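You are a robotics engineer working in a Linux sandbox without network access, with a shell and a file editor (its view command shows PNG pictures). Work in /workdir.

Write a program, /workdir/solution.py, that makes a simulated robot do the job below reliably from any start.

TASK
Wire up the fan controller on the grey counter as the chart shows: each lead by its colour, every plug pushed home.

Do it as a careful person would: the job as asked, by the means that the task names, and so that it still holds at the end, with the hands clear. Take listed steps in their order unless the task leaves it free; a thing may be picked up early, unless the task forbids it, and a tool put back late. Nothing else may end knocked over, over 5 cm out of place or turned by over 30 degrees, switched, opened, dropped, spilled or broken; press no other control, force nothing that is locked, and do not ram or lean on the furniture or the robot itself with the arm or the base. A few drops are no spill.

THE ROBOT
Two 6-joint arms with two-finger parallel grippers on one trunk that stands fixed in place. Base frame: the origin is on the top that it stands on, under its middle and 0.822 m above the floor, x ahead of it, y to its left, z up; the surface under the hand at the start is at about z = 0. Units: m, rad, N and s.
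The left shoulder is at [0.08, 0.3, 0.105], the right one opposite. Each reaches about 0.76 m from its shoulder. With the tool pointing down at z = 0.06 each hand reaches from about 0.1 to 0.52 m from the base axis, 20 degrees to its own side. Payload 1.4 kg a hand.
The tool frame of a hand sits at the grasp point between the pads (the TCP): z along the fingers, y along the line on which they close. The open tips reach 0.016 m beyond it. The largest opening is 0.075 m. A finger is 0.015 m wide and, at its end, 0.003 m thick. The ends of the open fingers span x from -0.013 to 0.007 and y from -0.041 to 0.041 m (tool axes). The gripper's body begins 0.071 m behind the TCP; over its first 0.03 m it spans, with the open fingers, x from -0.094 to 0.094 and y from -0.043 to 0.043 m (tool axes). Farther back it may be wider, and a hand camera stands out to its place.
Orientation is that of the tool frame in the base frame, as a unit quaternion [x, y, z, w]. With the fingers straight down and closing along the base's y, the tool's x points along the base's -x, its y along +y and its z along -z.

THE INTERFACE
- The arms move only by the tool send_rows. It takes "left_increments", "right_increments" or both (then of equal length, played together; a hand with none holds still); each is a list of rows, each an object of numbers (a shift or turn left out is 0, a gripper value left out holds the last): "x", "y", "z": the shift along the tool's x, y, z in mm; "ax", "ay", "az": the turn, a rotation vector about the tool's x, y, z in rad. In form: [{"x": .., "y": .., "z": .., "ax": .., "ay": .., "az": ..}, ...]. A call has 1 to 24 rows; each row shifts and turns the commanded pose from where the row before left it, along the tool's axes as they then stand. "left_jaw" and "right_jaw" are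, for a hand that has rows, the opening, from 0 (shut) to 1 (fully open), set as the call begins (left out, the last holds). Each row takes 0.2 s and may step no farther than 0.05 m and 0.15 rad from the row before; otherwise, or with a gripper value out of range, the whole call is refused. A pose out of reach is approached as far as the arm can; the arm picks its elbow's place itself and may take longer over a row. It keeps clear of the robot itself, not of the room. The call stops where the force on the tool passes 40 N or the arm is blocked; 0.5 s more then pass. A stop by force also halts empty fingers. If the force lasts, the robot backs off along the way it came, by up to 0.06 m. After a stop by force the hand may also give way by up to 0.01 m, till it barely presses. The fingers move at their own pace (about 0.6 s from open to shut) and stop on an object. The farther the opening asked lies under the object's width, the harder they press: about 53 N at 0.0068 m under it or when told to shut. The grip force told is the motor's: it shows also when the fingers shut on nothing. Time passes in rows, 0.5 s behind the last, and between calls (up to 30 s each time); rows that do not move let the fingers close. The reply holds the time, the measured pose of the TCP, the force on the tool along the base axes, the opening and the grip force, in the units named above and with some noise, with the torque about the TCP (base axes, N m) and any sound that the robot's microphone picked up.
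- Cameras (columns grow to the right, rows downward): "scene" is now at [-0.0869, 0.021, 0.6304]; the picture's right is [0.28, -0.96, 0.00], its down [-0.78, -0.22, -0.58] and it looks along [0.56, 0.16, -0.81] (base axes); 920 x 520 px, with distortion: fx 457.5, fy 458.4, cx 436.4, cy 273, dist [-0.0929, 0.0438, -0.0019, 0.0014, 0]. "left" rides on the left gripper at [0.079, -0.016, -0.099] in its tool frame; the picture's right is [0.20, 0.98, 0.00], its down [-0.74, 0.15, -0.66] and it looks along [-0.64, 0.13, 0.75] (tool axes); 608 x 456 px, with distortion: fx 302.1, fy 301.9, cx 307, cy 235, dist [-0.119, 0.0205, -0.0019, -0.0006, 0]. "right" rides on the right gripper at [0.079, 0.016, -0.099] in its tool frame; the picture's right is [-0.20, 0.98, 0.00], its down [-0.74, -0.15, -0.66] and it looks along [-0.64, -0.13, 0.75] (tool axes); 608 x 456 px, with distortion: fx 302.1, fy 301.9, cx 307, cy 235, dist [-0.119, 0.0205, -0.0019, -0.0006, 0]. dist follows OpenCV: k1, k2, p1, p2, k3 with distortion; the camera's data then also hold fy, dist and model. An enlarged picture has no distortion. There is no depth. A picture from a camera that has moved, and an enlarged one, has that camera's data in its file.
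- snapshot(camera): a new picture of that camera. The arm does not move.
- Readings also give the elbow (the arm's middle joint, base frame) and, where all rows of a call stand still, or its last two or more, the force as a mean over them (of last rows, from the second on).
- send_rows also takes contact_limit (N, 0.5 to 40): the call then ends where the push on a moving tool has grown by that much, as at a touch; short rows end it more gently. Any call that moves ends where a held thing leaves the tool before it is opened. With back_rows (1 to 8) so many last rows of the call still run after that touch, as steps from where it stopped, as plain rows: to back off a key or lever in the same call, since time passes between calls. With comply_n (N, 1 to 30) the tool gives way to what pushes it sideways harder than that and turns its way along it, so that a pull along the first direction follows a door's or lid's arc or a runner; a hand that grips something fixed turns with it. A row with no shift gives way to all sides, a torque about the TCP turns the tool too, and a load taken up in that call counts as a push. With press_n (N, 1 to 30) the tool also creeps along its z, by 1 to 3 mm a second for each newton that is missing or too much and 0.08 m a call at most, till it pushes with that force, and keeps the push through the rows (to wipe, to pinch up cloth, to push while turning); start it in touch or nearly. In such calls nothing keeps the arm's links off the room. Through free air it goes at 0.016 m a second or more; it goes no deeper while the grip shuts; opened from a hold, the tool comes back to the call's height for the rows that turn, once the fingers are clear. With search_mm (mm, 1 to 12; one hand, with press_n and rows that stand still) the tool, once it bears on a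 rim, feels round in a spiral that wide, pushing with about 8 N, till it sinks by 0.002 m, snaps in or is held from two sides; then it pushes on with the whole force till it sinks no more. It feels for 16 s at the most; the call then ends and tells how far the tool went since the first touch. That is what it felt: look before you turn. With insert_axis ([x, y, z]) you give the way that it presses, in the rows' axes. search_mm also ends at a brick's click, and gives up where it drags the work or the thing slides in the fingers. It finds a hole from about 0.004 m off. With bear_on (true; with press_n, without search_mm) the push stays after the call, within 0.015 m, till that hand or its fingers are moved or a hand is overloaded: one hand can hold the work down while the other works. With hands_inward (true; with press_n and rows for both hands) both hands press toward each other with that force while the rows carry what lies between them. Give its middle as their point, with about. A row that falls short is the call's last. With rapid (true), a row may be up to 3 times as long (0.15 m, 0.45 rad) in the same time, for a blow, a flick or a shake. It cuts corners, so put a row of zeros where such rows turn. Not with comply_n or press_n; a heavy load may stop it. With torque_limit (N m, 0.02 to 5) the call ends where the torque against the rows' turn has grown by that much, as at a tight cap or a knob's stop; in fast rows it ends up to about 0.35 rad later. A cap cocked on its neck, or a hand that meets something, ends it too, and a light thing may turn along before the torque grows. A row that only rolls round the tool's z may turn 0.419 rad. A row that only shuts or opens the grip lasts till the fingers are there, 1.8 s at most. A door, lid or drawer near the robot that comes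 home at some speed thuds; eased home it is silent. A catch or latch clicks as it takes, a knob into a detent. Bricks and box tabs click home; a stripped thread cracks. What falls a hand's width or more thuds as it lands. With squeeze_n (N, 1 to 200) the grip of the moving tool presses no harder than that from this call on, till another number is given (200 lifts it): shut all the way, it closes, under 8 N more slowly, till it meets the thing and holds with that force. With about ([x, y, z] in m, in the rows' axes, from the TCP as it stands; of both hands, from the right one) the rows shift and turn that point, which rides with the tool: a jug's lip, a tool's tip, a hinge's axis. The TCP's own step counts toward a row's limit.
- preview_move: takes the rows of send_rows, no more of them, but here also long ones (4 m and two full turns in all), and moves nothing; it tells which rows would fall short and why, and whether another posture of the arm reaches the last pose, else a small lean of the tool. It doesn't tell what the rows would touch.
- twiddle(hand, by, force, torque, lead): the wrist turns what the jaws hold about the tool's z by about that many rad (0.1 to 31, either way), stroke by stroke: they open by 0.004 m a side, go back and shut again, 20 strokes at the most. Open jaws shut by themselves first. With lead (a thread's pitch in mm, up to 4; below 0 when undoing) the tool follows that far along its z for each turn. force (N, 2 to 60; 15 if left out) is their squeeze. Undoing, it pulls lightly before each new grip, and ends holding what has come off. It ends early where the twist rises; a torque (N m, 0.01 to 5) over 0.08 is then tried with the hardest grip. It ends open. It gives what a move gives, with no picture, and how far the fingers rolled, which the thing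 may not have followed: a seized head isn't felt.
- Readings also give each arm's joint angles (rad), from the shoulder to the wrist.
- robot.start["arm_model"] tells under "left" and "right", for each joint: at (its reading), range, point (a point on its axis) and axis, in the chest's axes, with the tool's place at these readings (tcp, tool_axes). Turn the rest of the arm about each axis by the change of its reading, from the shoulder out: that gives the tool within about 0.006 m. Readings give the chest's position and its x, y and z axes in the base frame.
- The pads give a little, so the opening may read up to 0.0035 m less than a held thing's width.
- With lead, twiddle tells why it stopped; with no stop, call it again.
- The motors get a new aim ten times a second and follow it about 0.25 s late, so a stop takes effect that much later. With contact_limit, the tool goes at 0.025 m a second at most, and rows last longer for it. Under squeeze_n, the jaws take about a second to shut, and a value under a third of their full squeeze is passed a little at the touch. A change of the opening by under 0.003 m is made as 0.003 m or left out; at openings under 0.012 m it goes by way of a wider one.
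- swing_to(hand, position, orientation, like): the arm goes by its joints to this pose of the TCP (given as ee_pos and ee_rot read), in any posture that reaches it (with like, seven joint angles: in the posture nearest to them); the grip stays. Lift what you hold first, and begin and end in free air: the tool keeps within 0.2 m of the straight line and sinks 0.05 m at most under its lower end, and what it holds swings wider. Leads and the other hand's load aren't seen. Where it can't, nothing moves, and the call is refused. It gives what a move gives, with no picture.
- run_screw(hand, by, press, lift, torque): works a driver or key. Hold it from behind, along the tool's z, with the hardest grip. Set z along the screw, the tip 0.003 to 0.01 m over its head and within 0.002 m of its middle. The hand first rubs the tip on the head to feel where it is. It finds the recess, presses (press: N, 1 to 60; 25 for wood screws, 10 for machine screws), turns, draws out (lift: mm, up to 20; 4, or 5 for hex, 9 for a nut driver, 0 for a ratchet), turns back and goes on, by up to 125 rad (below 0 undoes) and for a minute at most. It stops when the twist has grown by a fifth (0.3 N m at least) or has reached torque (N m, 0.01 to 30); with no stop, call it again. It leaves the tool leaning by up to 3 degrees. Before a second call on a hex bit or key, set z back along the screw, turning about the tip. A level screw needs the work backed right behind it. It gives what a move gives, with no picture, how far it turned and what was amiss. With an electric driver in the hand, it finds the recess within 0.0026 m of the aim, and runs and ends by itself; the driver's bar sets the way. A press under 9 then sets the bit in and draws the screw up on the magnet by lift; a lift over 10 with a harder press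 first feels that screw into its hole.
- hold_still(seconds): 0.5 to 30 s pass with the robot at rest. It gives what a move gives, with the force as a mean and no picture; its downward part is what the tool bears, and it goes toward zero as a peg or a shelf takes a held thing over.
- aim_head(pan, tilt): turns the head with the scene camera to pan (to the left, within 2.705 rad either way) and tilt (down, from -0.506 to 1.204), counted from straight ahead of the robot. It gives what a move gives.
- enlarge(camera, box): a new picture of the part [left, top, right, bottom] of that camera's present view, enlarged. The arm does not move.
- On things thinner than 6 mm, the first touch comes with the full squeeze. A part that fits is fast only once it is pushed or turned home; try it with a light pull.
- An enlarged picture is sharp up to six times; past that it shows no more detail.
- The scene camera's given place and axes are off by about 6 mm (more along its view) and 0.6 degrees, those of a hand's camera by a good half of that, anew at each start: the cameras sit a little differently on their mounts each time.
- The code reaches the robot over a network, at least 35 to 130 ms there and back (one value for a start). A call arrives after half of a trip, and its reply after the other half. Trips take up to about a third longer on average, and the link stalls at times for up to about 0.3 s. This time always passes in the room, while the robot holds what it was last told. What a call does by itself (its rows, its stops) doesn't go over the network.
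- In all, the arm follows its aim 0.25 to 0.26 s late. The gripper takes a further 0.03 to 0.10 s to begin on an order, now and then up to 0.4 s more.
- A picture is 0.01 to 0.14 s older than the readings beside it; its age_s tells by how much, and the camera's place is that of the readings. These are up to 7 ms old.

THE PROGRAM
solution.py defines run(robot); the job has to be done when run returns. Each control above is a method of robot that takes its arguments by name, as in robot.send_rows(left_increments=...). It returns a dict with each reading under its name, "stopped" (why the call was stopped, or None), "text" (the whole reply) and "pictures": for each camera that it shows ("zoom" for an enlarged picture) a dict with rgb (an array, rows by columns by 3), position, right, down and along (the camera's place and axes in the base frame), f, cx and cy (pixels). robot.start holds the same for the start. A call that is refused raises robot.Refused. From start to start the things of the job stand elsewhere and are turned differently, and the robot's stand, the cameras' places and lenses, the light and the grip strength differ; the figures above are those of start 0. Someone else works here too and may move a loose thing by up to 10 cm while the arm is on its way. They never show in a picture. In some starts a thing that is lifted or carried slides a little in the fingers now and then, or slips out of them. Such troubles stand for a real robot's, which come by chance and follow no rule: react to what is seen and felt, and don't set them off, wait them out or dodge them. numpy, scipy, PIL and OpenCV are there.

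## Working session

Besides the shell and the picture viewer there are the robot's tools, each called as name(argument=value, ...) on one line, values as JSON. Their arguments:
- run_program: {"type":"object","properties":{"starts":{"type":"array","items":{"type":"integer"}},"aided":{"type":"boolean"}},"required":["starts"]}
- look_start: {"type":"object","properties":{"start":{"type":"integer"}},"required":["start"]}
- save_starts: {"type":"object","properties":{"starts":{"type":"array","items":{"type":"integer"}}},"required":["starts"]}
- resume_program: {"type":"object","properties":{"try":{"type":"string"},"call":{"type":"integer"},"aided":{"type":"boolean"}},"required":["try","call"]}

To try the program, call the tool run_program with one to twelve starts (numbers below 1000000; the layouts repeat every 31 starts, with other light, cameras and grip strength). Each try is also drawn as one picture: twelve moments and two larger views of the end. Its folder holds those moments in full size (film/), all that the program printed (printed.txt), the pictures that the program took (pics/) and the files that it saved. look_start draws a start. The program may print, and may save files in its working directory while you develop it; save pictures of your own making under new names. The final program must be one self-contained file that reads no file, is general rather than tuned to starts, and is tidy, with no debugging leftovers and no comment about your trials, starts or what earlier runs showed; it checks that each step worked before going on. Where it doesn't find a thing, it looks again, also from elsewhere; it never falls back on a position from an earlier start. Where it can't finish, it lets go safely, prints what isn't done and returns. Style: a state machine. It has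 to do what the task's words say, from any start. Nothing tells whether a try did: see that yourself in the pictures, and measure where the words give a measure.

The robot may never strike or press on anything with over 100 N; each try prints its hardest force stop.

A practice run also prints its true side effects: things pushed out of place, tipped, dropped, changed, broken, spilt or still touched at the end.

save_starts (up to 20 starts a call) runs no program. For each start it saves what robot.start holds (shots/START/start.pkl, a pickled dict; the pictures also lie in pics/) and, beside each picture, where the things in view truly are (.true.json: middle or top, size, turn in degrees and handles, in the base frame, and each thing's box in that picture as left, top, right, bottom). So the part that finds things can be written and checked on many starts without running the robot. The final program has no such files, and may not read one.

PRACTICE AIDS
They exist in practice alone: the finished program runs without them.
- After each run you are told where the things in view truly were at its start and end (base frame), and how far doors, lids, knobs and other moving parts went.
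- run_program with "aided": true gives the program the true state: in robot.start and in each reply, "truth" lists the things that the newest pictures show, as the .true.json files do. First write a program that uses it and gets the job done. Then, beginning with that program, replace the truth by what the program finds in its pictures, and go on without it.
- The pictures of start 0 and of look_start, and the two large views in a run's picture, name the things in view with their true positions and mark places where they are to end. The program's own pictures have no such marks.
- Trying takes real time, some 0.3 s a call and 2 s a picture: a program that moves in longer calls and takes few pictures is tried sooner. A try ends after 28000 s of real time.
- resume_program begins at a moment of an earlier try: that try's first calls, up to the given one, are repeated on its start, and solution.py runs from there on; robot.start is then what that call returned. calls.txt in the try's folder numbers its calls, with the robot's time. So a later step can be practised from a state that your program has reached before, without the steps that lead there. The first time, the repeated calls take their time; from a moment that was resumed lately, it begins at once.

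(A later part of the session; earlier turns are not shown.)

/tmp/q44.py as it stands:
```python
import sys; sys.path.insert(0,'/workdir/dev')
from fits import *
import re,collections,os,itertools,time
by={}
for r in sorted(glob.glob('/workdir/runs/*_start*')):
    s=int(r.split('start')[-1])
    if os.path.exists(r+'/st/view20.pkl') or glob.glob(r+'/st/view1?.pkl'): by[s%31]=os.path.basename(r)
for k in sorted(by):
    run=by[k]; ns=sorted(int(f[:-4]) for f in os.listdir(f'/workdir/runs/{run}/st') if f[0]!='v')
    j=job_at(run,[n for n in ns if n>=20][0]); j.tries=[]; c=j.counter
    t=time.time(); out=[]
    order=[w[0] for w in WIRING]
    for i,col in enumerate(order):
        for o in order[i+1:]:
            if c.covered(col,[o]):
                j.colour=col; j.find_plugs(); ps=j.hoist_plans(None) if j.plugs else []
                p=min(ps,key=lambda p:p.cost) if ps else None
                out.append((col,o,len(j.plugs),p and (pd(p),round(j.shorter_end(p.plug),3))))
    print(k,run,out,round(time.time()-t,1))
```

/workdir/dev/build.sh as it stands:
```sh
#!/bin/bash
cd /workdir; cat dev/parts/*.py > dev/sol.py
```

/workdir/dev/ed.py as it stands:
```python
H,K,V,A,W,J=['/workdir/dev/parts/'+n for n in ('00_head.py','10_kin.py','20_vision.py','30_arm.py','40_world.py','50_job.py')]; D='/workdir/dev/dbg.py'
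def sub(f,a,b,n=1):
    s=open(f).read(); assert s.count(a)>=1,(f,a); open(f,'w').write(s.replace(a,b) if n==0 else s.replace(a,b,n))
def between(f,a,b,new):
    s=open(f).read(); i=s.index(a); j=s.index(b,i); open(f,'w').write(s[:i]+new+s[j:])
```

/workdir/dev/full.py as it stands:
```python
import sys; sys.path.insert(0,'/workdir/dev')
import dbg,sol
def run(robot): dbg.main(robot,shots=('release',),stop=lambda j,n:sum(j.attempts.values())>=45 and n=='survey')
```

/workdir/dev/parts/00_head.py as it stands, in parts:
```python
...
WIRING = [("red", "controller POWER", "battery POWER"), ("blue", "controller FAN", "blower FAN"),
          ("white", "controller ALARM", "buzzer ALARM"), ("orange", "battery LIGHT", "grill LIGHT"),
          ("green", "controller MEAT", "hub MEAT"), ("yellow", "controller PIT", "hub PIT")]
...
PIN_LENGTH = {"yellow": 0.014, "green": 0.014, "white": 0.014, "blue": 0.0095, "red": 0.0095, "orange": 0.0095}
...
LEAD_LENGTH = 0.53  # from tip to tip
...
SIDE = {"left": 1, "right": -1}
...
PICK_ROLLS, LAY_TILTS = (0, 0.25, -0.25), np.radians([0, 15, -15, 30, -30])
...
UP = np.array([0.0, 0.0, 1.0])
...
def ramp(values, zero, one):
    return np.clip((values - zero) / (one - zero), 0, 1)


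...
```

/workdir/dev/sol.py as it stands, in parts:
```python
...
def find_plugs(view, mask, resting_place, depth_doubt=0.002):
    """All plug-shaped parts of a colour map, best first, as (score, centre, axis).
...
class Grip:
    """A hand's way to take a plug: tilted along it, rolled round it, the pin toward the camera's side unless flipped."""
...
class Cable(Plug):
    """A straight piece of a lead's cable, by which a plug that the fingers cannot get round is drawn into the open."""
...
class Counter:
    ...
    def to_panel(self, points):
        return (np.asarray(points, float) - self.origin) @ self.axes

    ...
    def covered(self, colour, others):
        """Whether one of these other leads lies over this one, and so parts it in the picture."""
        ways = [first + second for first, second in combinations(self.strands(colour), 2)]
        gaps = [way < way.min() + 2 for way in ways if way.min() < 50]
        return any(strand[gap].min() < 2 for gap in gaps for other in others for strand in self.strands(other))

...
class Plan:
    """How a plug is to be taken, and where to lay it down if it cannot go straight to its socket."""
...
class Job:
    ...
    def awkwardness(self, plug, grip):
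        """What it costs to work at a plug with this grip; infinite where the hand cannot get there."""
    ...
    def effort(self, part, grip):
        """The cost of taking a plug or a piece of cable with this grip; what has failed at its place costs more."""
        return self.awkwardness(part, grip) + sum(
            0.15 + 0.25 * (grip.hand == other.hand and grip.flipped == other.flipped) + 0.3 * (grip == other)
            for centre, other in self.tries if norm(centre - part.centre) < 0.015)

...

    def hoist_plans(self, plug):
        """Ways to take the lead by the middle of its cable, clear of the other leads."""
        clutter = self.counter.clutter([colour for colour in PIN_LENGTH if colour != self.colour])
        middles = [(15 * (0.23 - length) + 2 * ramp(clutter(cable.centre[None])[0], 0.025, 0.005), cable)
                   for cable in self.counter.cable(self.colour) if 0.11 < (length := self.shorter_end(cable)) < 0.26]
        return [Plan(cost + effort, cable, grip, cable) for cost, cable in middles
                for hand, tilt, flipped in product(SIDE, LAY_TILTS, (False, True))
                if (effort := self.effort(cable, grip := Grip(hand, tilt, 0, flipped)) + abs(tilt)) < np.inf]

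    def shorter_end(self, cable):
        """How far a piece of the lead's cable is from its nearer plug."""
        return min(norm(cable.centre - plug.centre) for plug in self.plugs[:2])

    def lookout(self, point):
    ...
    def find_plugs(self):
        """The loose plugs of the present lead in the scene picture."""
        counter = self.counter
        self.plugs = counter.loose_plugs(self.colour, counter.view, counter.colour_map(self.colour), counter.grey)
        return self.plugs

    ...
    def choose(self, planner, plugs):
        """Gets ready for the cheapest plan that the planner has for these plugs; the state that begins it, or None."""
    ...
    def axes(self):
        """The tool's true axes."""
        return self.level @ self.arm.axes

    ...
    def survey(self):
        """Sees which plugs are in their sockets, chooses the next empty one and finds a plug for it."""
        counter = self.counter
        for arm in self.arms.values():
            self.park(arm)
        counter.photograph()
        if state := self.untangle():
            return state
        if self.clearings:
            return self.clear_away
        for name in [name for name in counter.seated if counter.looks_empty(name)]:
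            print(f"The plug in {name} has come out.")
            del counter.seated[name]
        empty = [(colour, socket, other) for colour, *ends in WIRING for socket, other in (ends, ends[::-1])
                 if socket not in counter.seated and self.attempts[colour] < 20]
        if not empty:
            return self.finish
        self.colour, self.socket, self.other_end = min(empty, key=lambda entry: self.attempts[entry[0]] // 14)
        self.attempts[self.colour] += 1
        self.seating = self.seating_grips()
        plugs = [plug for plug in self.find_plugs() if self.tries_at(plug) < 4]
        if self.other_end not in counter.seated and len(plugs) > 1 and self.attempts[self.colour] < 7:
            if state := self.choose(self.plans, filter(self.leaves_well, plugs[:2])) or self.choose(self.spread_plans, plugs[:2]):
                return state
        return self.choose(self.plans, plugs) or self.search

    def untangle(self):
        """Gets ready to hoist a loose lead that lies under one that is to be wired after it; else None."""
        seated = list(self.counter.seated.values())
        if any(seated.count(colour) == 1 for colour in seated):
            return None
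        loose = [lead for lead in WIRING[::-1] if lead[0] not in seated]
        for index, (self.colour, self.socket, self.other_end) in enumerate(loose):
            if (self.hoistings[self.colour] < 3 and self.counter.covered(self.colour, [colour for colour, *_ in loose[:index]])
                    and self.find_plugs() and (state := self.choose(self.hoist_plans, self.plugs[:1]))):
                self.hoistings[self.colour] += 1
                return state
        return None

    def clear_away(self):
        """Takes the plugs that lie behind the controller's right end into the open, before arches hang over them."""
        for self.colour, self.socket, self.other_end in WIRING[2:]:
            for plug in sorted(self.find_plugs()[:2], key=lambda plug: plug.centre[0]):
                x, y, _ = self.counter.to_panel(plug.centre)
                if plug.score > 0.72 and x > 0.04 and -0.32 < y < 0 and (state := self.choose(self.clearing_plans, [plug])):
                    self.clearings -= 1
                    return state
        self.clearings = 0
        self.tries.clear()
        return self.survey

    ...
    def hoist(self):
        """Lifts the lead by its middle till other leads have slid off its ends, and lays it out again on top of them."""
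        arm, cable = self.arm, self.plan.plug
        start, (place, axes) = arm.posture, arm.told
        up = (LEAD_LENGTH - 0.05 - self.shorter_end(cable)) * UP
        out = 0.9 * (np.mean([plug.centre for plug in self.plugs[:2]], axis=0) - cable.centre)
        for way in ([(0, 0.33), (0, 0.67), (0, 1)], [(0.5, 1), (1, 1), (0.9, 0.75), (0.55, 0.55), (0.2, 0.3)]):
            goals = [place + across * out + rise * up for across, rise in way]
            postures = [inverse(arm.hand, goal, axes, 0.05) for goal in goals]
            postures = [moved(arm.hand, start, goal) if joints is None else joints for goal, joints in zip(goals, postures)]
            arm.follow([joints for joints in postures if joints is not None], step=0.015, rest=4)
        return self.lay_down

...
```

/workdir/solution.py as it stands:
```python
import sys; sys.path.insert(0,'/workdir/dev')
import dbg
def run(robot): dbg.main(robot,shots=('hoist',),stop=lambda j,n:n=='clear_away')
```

View /workdir/view/m0.png

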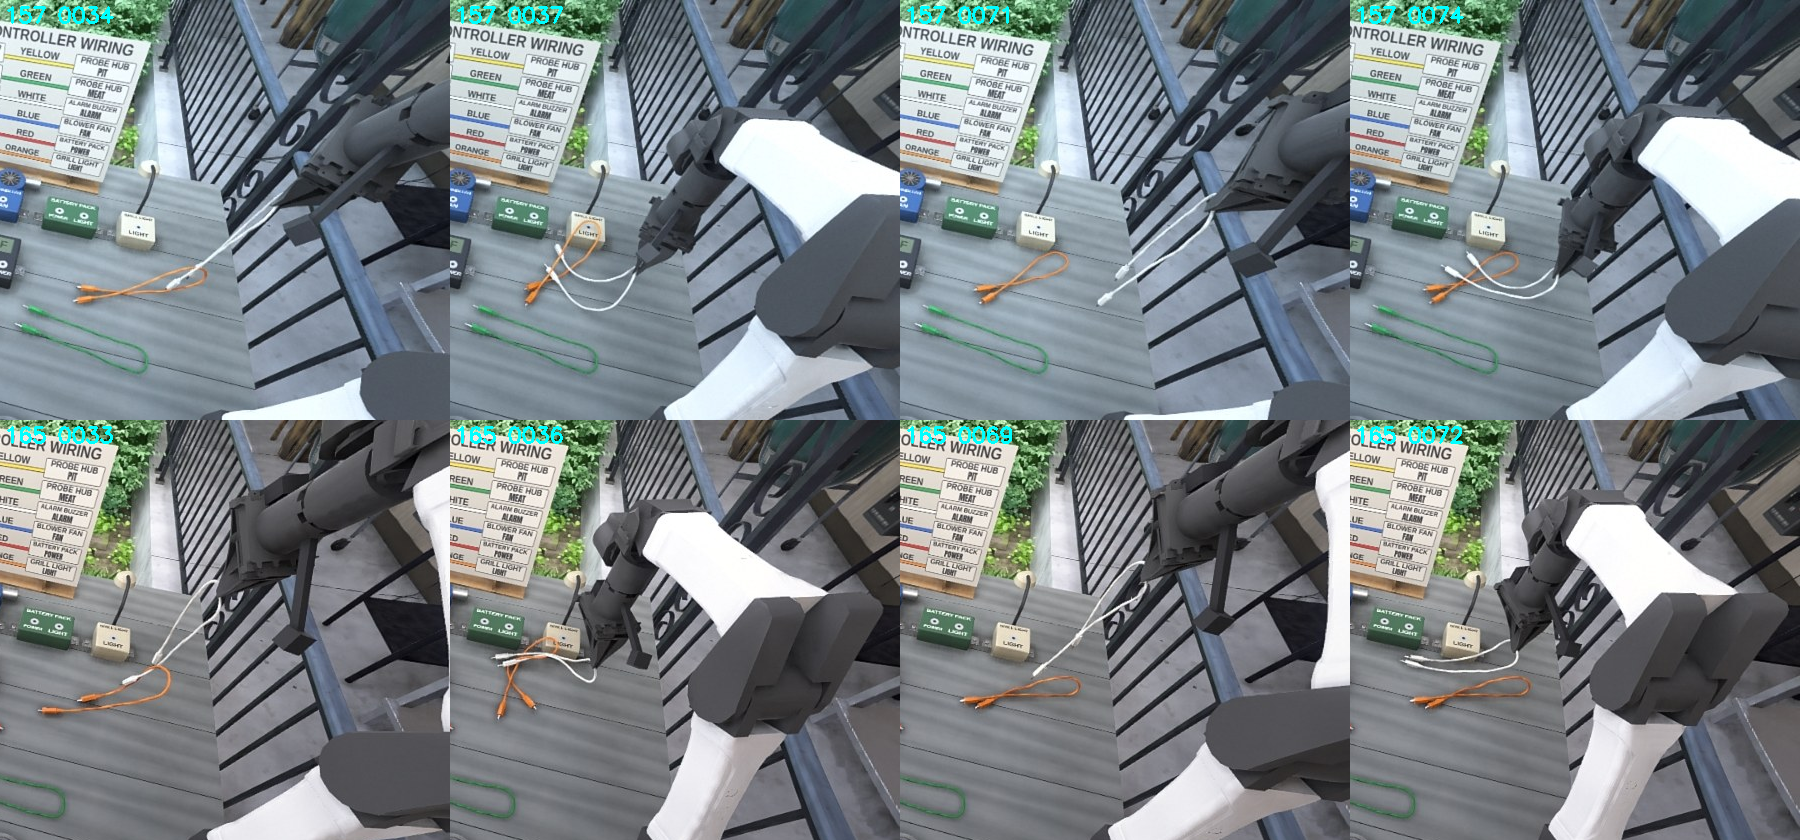

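```bash
cd /workdir && python - <<'E'
import sys; sys.path.insert(0,'dev')
from ed import *
between(J,"    def hoist_plans","    def shorter_end",'''    def hoist_plans(self, plug):
        """Ways to take the lead by the middle of its cable, clear of the other leads; it comes down clear of the cases."""
        counter = self.counter
        clutter = counter.clutter([colour for colour in PIN_LENGTH if colour != self.colour])
        middles = [(15 * (0.23 - length) + 2 * ramp(clutter(cable.centre[None])[0], 0.025, 0.005), cable)
                   for cable in counter.cable(self.colour) if 0.11 < (length := self.shorter_end(cable)) < 0.26]
        forth = max(counter.to_panel(plug.centre)[0] - 0.07, 0) * counter.axes[:, 0]
        return [Plan(cost + effort + self.awkwardness(rest, grip), cable, grip, rest)
                for cost, cable in middles for rest in [Cable(cable.centre - forth, cable.axis)]
                for hand, tilt, flipped in product(SIDE, LAY_TILTS, (False, True))
                if (effort := self.effort(cable, grip := Grip(hand, tilt, 0, flipped)) + abs(tilt)) < np.inf]

''')
between(J,"    def untangle","    def clear_away",'''    def untangle(self):
        """Gets ready to hoist a lead that lies under one that is to be wired after it; else None."""
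        colours = [colour for colour, *_ in WIRING]
        for index, (self.colour, self.socket, self.other_end) in reversed(list(enumerate(WIRING))):
            if self.hoistings[self.colour] < 3 and self.counter.covered(self.colour, colours[index + 1:]):
                if state := self.choose(self.hoist_plans, sorted(self.find_plugs()[:2], key=lambda plug: plug.centre[0])[-1:]):
                    self.hoistings[self.colour] += 1
                    return state
        return None

''')
sub(J,'''        if state := self.untangle():
            return state
''','''        if not counter.seated and (state := self.untangle()):
            return state
''')
sub(J,"up = (LEAD_LENGTH - 0.05 - self.shorter_end(cable)) * UP","up = (LEAD_LENGTH - 0.02 - self.shorter_end(cable)) * UP")
sub(J,'''        out = 0.9 * (np.mean([plug.centre for plug in self.plugs[:2]], axis=0) - cable.centre)
        for way in ([(0, 0.33), (0, 0.67), (0, 1)], [(0.5, 1), (1, 1), (0.9, 0.75), (0.55, 0.55), (0.2, 0.3)]):
            goals = [place + across * out + rise * up for across, rise in way]
''','''        out = 0.9 * (np.mean([plug.centre for plug in self.plugs[:2]], axis=0) - cable.centre)
        forth = self.plan.rest.centre - cable.centre
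        for goals in ([place + rise * up for rise in (0.33, 0.67, 1)],
                      [place + forth + across * out + rise * up
                       for across, rise in ((0.5, 1), (1, 1), (0.9, 0.7), (0.55, 0.5), (0.2, 0.27))]):
''')
E
sh dev/build.sh && python /tmp/q44.py 2>&1 | head -3; sed -i 's/ps=j.hoist_plans(None)/ps=j.hoist_plans(max(j.plugs[:2],key=lambda p:p.centre[0]))/' /tmp/q44.py;  python /tmp/q44.py 2>&1 | grep -v '\[\] '
```

```text
0 065_start124 [] 3.1
1 059_start1 [] 2.7
Traceback (most recent call last):
2 068_start157 [('white', 'orange', 2, ('0.09 right t0 r0 f0 ([296, -302], 144)', np.float64(0.224)))] 6.0
10 068_start165 [('white', 'orange', 2, ('0.20 right t0 r0 f1 ([355, -225], 24)', np.float64(0.216)))] 5.4
11 068_start166 [('orange', 'green', 2, ('0.90 right t0 r0 f0 ([280, -238], 84)', np.float64(0.175)))] 3.9
12 068_start167 [('blue', 'yellow', 2, ('1.23 left t0 r0 f1 ([270, 633], 72)', np.float64(0.155)))] 6.5
14 068_start169 [('white', 'orange', 2, ('1.15 right t0 r0 f0 ([316, -275], 132)', np.float64(0.218)))] 6.6
15 068_start170 [('orange', 'green', 2, ('0.46 right t14 r0 f1 ([161, -200], 96)', np.float64(0.217)))] 4.6
16 068_start47 [('blue', 'yellow', 2, ('0.15 left t0 r0 f0 ([381, 499], 108)', np.float64(0.22)))] 4.4
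23 068_start178 [('orange', 'green', 2, ('0.51 right t0 r0 f1 ([249, -297], 59)', np.float64(0.209)))] 4.1
25 068_start180 [('orange', 'green', 2, ('0.28 left t0 r0 f0 ([276, -71], 48)', np.float64(0.211)))] 4.1
26 068_start181 [('orange', 'green', 2, ('1.15 right t0 r0 f1 ([234, -217], 72)', np.float64(0.154)))] 6.6
27 068_start182 [('orange', 'green', 2, ('1.13 right t0 r0 f1 ([252, -213], 59)', np.float64(0.165)))] 4.4
```

```bash
cd /workdir && cat dev/parts/10_kin.py && cat dev/parts/20_vision.py | head -210
```

```text
# --------------------------------------------------------------------------- kinematics

def about(axis, angle):
    """Rotation about the x (0), y (1) or z (2) axis."""
    i, j = (axis + 1) % 3, (axis + 2) % 3
    matrix = np.eye(3)
    matrix[i, i] = matrix[j, j] = np.cos(angle)
    matrix[j, i], matrix[i, j] = np.sin(angle), -np.sin(angle)
    return matrix


def turn_between(start, end):
    """The shortest rotation that takes one direction to another."""
    axis = np.cross(start, end)
    return Rotation.from_rotvec(unit(axis) * np.arctan2(norm(axis), start @ end)).as_matrix()


def tool_axes(heading, tilt):
    """Fingers down with the camera's side toward heading; a positive tilt raises the camera."""
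    return about(2, heading) @ about(1, -tilt) @ about(0, np.pi)


def shoulder(hand):
    return np.array([0.06, 0.3 * SIDE[hand], 0.105])


def forward(hand, joints):
    swing, lift, elbow, pitch, yaw, roll = joints
    reach = sum(length * np.array([np.sin(angle), 0, np.cos(angle)]) for length, angle in (
        (UPPER_ARM, lift), (FOREARM, lift + elbow - FOREARM_BEND), (WRIST, lift + elbow + pitch)))
    axes = about(2, swing) @ about(1, lift + elbow + pitch) @ about(0, yaw) @ about(2, roll)
    return shoulder(hand) + about(2, swing) @ (reach + [0.02, 0, 0]) + axes @ HAND, axes


def inverse(hand, place, axes, spare=0.0):
    """Joint angles for a tool pose, or None unless every joint has that much to spare."""
    wrist = place - axes @ HAND - shoulder(hand)
    swing = bearing(wrist)
    local = about(2, -swing) @ axes
    pitch = np.arctan2(local[0, 2], local[2, 2]) % (2 * np.pi)
    out, up = norm(wrist[:2]) - 0.02 - WRIST * np.sin(pitch), wrist[2] - WRIST * np.cos(pitch)
    cosine = (out ** 2 + up ** 2 - UPPER_ARM ** 2 - FOREARM ** 2) / (2 * UPPER_ARM * FOREARM)
    if abs(cosine) > 1 or norm(wrist[:2]) < 0.07:
        return None
    bend = np.arccos(cosine)
    lift = np.arctan2(out, up) - np.arctan2(FOREARM * np.sin(bend), UPPER_ARM + FOREARM * cosine)
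    joints = np.array([swing, lift, bend + FOREARM_BEND, pitch - lift - bend - FOREARM_BEND,
                       np.arcsin(np.clip(-local[1, 2], -1, 1)), np.arctan2(local[1, 0], local[1, 1])])
    return joints if np.all((joints > JOINT_LOW + spare) & (joints < JOINT_HIGH - spare)) else None


def jacobian(hand, joints, point):
    """How a point of the tool moves with each joint."""
    places = np.array([place + axes @ point for place, axes in (
        forward(hand, joints + 1e-5 * step) for step in np.eye(7, 6))])
    return (places[:6] - places[6]).T / 1e-5


def moved(hand, joints, place):
    """The same arm with its tool at this place, or None; the hand swings outward no more than it must."""
    yaw, roll = np.clip(joints, JOINT_LOW + 0.06, JOINT_HIGH - 0.06)[4:]
    wrist, out = about(0, yaw) @ about(2, roll), (place - shoulder(hand))[:2]
    swing = bearing(out) - np.arcsin(np.clip((wrist @ HAND)[1] / norm(out), -1, 1))
    postures = (inverse(hand, place, about(2, swing) @ about(1, slant) @ wrist, 0.05)
                for slant in joints[1:4].sum() - np.arange(0, 1.6, 0.04))
    return next((posture for posture in postures if posture is not None), None)


def at_height(hand, joints, height):
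    """The same arm with its tool straight above or below, as near to that height as it gets."""
    x, y, z = forward(hand, joints)[0]
    postures = (moved(hand, joints, np.array([x, y, level])) for level in np.linspace(height, z, 8))
    return next((posture for posture in postures if posture is not None), joints)


def steps_through(postures, count):
    """Postures at even steps along the straight lines of the joints through these ones."""
    return [start + (end - start) * part / count for start, end in zip(postures, postures[1:])
            for part in range(count)] + [postures[-1]]


def link_points(hand, joints):
    """Points along the upper arm and the forearm."""
    place, axes = forward(hand, joints)
    elbow = shoulder(hand) + about(2, joints[0]) @ [0.02 + UPPER_ARM * np.sin(joints[1]), 0, UPPER_ARM * np.cos(joints[1])]
    return np.array(steps_through([shoulder(hand), elbow, place - axes @ HAND], 12))


def hand_balls(place, axes, opening):
    """Centres and radii of balls that fill the hand."""
    finger = FINGER_BALLS + [0, opening / 2, 0, 0]
    balls = np.vstack([finger, finger * [1, -1, 1, 1], HAND_BALLS])
    return place + balls[:, :3] @ axes.T, balls[:, 3]


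def block_distance(points, blocks):
    """Distance of each point from the nearest block."""
    low = np.column_stack([blocks[:, 0], blocks[:, 2], -np.ones(len(blocks))])
    outside = np.maximum(low - points[..., None, :], points[..., None, :] - blocks[:, [1, 3, 4]])
    return (norm(np.maximum(outside, 0), axis=-1) + np.minimum(outside.max(axis=-1), 0)).min(axis=-1)


# --------------------------------------------------------------------------- pictures

class View:
    """A picture with its pinhole camera."""

    def __init__(self, rgb, origin, axes, focal, centre):
        self.rgb, self.origin, self.axes = rgb, np.array(origin, float), np.array(axes, float)
        self.focal, self.centre = float(focal), np.array(centre, float)

    @classmethod
    def of(cls, picture):
        return cls(np.asarray(picture["rgb"], np.float32), picture["position"],
                   [picture["right"], picture["down"], picture["along"]],
                   picture["f"], (picture["cx"], picture["cy"]))

    def project(self, points):
        local = (np.asarray(points, float) - self.origin) @ self.axes.T
        return self.centre + self.focal * local[..., :2] / np.maximum(local[..., 2:], 1e-3)

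    def ray(self, pixels):
        flat = (np.asarray(pixels, float) - self.centre) / self.focal
        return unit(flat @ self.axes[:2] + self.axes[2])

    def at_height(self, pixels, height):
        ray = self.ray(pixels)
        return self.origin + ray * (height - self.origin[2]) / np.minimum(ray[..., 2:], -1e-3)

    def scale(self, point):
        """Pixels to a metre at this point."""
        return self.focal / max((point - self.origin) @ self.axes[2], 0.02)

    def shows(self, points, border=0):
        pixels = self.project(points)
        return np.all((pixels > border) & (pixels < np.array(self.rgb.shape[1::-1]) - border), axis=-1)

    def around(self, point, half):
        """The part of the picture within half pixels of a point."""
        left, top = corner = np.maximum(self.project(point).astype(int) - half, 0)
        return View(self.rgb[top:top + 2 * half, left:left + 2 * half], self.origin, self.axes, self.focal,
                    self.centre - corner)

    def colour_map(self, colour, grey, shaded=False):
        """How much each pixel looks like that lead (0 to 1); grey is the counter's colour in this camera.

        Where white may be shaded, every grey counts as 1 and what is brighter than its surroundings as 2.
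        """
        rgb = np.minimum(cv2.GaussianBlur(self.rgb, (0, 0), 0.7) / grey, 255 / grey.max()).astype(np.float32)
        hue, saturation, value = cv2.split(cv2.cvtColor(rgb, cv2.COLOR_RGB2HSV))
        if colour == "white":
            if shaded:
                return (ramp(value, 0.15, 0.3) * ramp(saturation, 0.45, 0.3)
                        * (1 + ramp(value / np.median(value), 1.15, 1.45)))
            brightness = rgb.mean(axis=2)
            sheen = np.maximum(cv2.medianBlur(np.minimum(80 * brightness, 255).astype(np.uint8), 71) / np.float32(80), 1)
            return ramp(brightness / sheen, 1.13, 1.32) * ramp(saturation, 0.30, 0.20)
        low, high = HUES[colour]
        hue = (hue + 60) % 360 - 60
        return (ramp(hue, low - 3, low + 2) * ramp(hue, high + 3, high - 2)
                * ramp(saturation * np.maximum(value, 1), 0.2, 0.4) * ramp(value, 0.2, 0.4))

    def edge_map(self, floor=0.035):
        """Edge tensors (xx, xy, yy) that reach 1 on any clear edge, faint or strong."""
        image = cv2.GaussianBlur(np.sqrt(self.rgb + 10), (0, 0), 1.2)
        dx, dy = (cv2.Sobel(image, cv2.CV_32F, i, 1 - i, scale=0.125) for i in (1, 0))
        tensor = np.dstack([(a * b).mean(axis=2) for a, b in ((dx, dx), (dx, dy), (dy, dy))])
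        strongest = cv2.dilate(tensor[..., 0] + tensor[..., 2], np.ones((7, 7), np.uint8))
        return tensor / (strongest + floor ** 2)[..., None]


def stitch(views):
    """One view from several overlapping enlargements of the same camera, brought to the first one's exposure."""
    focal = views[0].focal
    low = np.min([-view.centre / view.focal for view in views], axis=0)
    high = np.max([(np.array(view.rgb.shape[1::-1]) - view.centre) / view.focal for view in views], axis=0)
    width, height = ((high - low) * focal).astype(int)
    rgb = np.zeros((height, width, 3), np.float32)
    for view in views:
        scale = focal / view.focal
        placing = np.column_stack([scale * np.eye(2), -low * focal - scale * view.centre])
        part = cv2.warpAffine(view.rgb + 1, placing, (width, height), borderValue=(np.nan,) * 3)
        inside = np.isfinite(part[..., 0])
        shared = inside & (rgb[..., 0] > 0)
        rgb[inside] = part[inside] * (np.median(rgb[shared] / part[shared], axis=0) if shared.any() else 1)
    return View(rgb, views[0].origin, views[0].axes, focal, -low * focal)


def sample(image, pixels):
    """The image's values at any array of pixels."""
    count = pixels.size // 2
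    rows = np.zeros((-(-count // 1024), 1024, 2), np.float32)
    rows.reshape(-1, 2)[:count] = pixels.reshape(-1, 2)
    values = cv2.remap(image, rows, None, cv2.INTER_LINEAR).reshape(-1, *image.shape[2:])
    return values[:count].reshape(pixels.shape[:-1] + image.shape[2:])


def widen(edges, sigma):
    """An edge map whose edges are felt from farther off; crowded ones count no more than one."""
    tensor = cv2.GaussianBlur(edges, (0, 0), sigma) * np.float32(np.hypot(1, sigma / 1.2))
    return tensor / np.maximum(tensor[..., :1] + tensor[..., 2:], 1)


def edge_support(edges, starts, ends, count):
    """Mean edge strength along image segments, counting only edges that run along them."""
    steps = (np.arange(count)[:, None] + 0.5) / count
    tensor = sample(edges, starts[..., None, :] + (ends - starts)[..., None, :] * steps).mean(axis=-2)
    dx, dy = np.moveaxis(unit(ends - starts), -1, 0)
    return tensor[..., 0] * dy * dy - 2 * tensor[..., 1] * dx * dy + tensor[..., 2] * dx * dx


def climb(score, start, spread, rounds=10, count=160):
    """Cross-entropy search for the parameters with the highest score."""
    random = np.random.default_rng(1)
    best = mean = np.array(start, float)
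    spread = np.array(spread, float)
    shape, top = np.eye(len(mean)), -np.inf
    for _ in range(rounds):
        steps = random.standard_normal((count, len(mean))) @ np.linalg.cholesky(shape).T
        trials = np.vstack([best, mean, mean + steps * spread])
        scores = score(trials)
        order = np.argsort(-scores)[:count // 7]
        best, top = trials[order[0]], scores[order[0]]
        offsets = (trials[order] - mean) / spread
        shape = 0.25 * shape + 0.75 * offsets.T @ offsets / len(order) + 1e-10 * np.eye(len(mean))
        mean = trials[order].mean(axis=0)
    return best, top


# --------------------------------------------------------------------------- plugs in pictures

def facing_frame(view, centres, axes):
    """Unit vectors across a plug: one sideways in the picture, one toward the camera."""
    side = unit(np.cross(axes, view.origin - centres))
    return side, np.cross(side, axes)


def outline_score(view, mask, centres, axes, gap):
    """How well plug bodies (axes point to the pin) fill a colour map, with gap metres of play."""
    side, toward = facing_frame(view, centres, axes)
    slant = np.sum(axes * unit(view.origin - centres), axis=1)[:, None]
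    stretch = 1 / np.sqrt(np.maximum(1 - slant ** 2, 0.15))
    along, cap = np.linspace(-1, 1, 6) * (BODY / 2 - 0.002), np.array([-0.7, 0, 0.7])

    def colour(lengthwise, across, depth=0.0):
        lengthwise, across, depth = (np.broadcast_to(part, np.broadcast(lengthwise, across, depth, slant).shape)
                                     for part in (lengthwise, across, depth))
        points = (centres[:, None] + lengthwise[..., None] * axes[:, None]
                  + across[..., None] * side[:, None] + depth[..., None] * toward[:, None])
        return sample(mask, view.project(points)).mean(axis=1)

    def end(sign, shift):
        bulge = -sign * np.sign(slant) * np.sqrt(1 - cap ** 2) * RADIUS
        return sign * (BODY / 2 + shift * stretch), cap * RADIUS, bulge

    flanks = [colour(along, sign * (RADIUS - gap)) - colour(along, sign * (RADIUS + gap)) for sign in (1, -1)]
    front = colour(*end(1, -gap)) - colour(*end(1, gap))
    shoulders = colour(*end(-1, -gap)) - sum(colour(-BODY / 2 - (gap + 0.002) * stretch, sign * (RADIUS + 0.0003))
                                             for sign in (1, -1)) / 2
    tail = colour(-BODY / 2 - np.array([0.004, 0.008, 0.012, 0.016]), 0.0)
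    nose = colour(BODY / 2 + RADIUS * abs(slant) * stretch + np.array([0.004, 0.008]), 0.0)
    return (1.5 * sum(flanks) + 1.5 * front + shoulders + 1.5 * tail + colour(along, 0.0) - 0.7 * nose) / 8


def find_plugs(view, mask, resting_place, depth_doubt=0.002):
    """All plug-shaped parts of a colour map, best first, as (score, centre, axis).

    resting_place(pixel) tells where a plug seen at that pixel would lie.
    """
    thickness = cv2.distanceTransform((mask > 0.4).astype(np.uint8), cv2.DIST_L2, 5)
    smooth = cv2.GaussianBlur(thickness, (0, 0), 1.5)
    rows, columns = np.nonzero((smooth >= cv2.dilate(smooth, np.ones((5, 5), np.uint8))) & (thickness > 2))
    seeds = []
    for index in np.argsort(-thickness[rows, columns]):
        place = resting_place(np.array([columns[index], rows[index]]))
        if place is None or not 0.0022 < thickness[rows[index], columns[index]] / view.scale(place) < 0.011:
            continue
        if len(seeds) < 120 and all(norm(place - other) > 0.009 for other in seeds):
            seeds.append(place)
    heading, rise, shift = (grid.ravel() for grid in np.meshgrid(
        np.radians(np.arange(0, 360, 10)), [0, -0.6, -1.1], np.linspace(-0.009, 0.009, 7)))
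    found = []
    for seed in seeds:
        axes = direction(heading, rise)
        centres = seed + shift[:, None] * axes
        scores = outline_score(view, mask, centres, axes, 0.002) + 0.05 * rise
        best = scores.argmax()
        if scores[best] < 0.4:
            continue
        basis = np.vstack([view.axes[:2], unit(seed - view.origin)])

        def score(trials, gap):
            return (outline_score(view, mask, centres[best] + trials[:, :3] @ basis, direction(*trials[:, 3:].T), gap)
                    - 0.01 * (trials[:, 2] / depth_doubt) ** 2 - 0.08 * abs(trials[:, 4]))

        pose = [0, 0, 0, heading[best], rise[best]]
        pose, _ = climb(lambda t: score(t, 0.0014), pose, [0.002, 0.002, depth_doubt, 0.12, 0.2], 6, 100)
        value = score(pose[None], 0.0018)[0]
        pose, _ = climb(lambda t: score(t, 0.0007), pose, [0.0007, 0.0007, depth_doubt / 2, 0.04, 0.1], 6, 100)
        found.append((value, centres[best] + pose[:3] @ basis, direction(*pose[3:])))
    found.sort(key=lambda plug: -plug[0])
    distinct = []
    for plug in found:
        if all(norm(view.project(plug[1]) - view.project(other[1])) > 0.0095 * view.scale(plug[1])
               for other in distinct):
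            distinct.append(plug)
    return distinct


def find_cable(view, mask, middle, reach):
```

```bash
cd /workdir && cp -r dev/parts dev/parts_069 && cp dev/full.py solution.py
```

```text
(no output)
```

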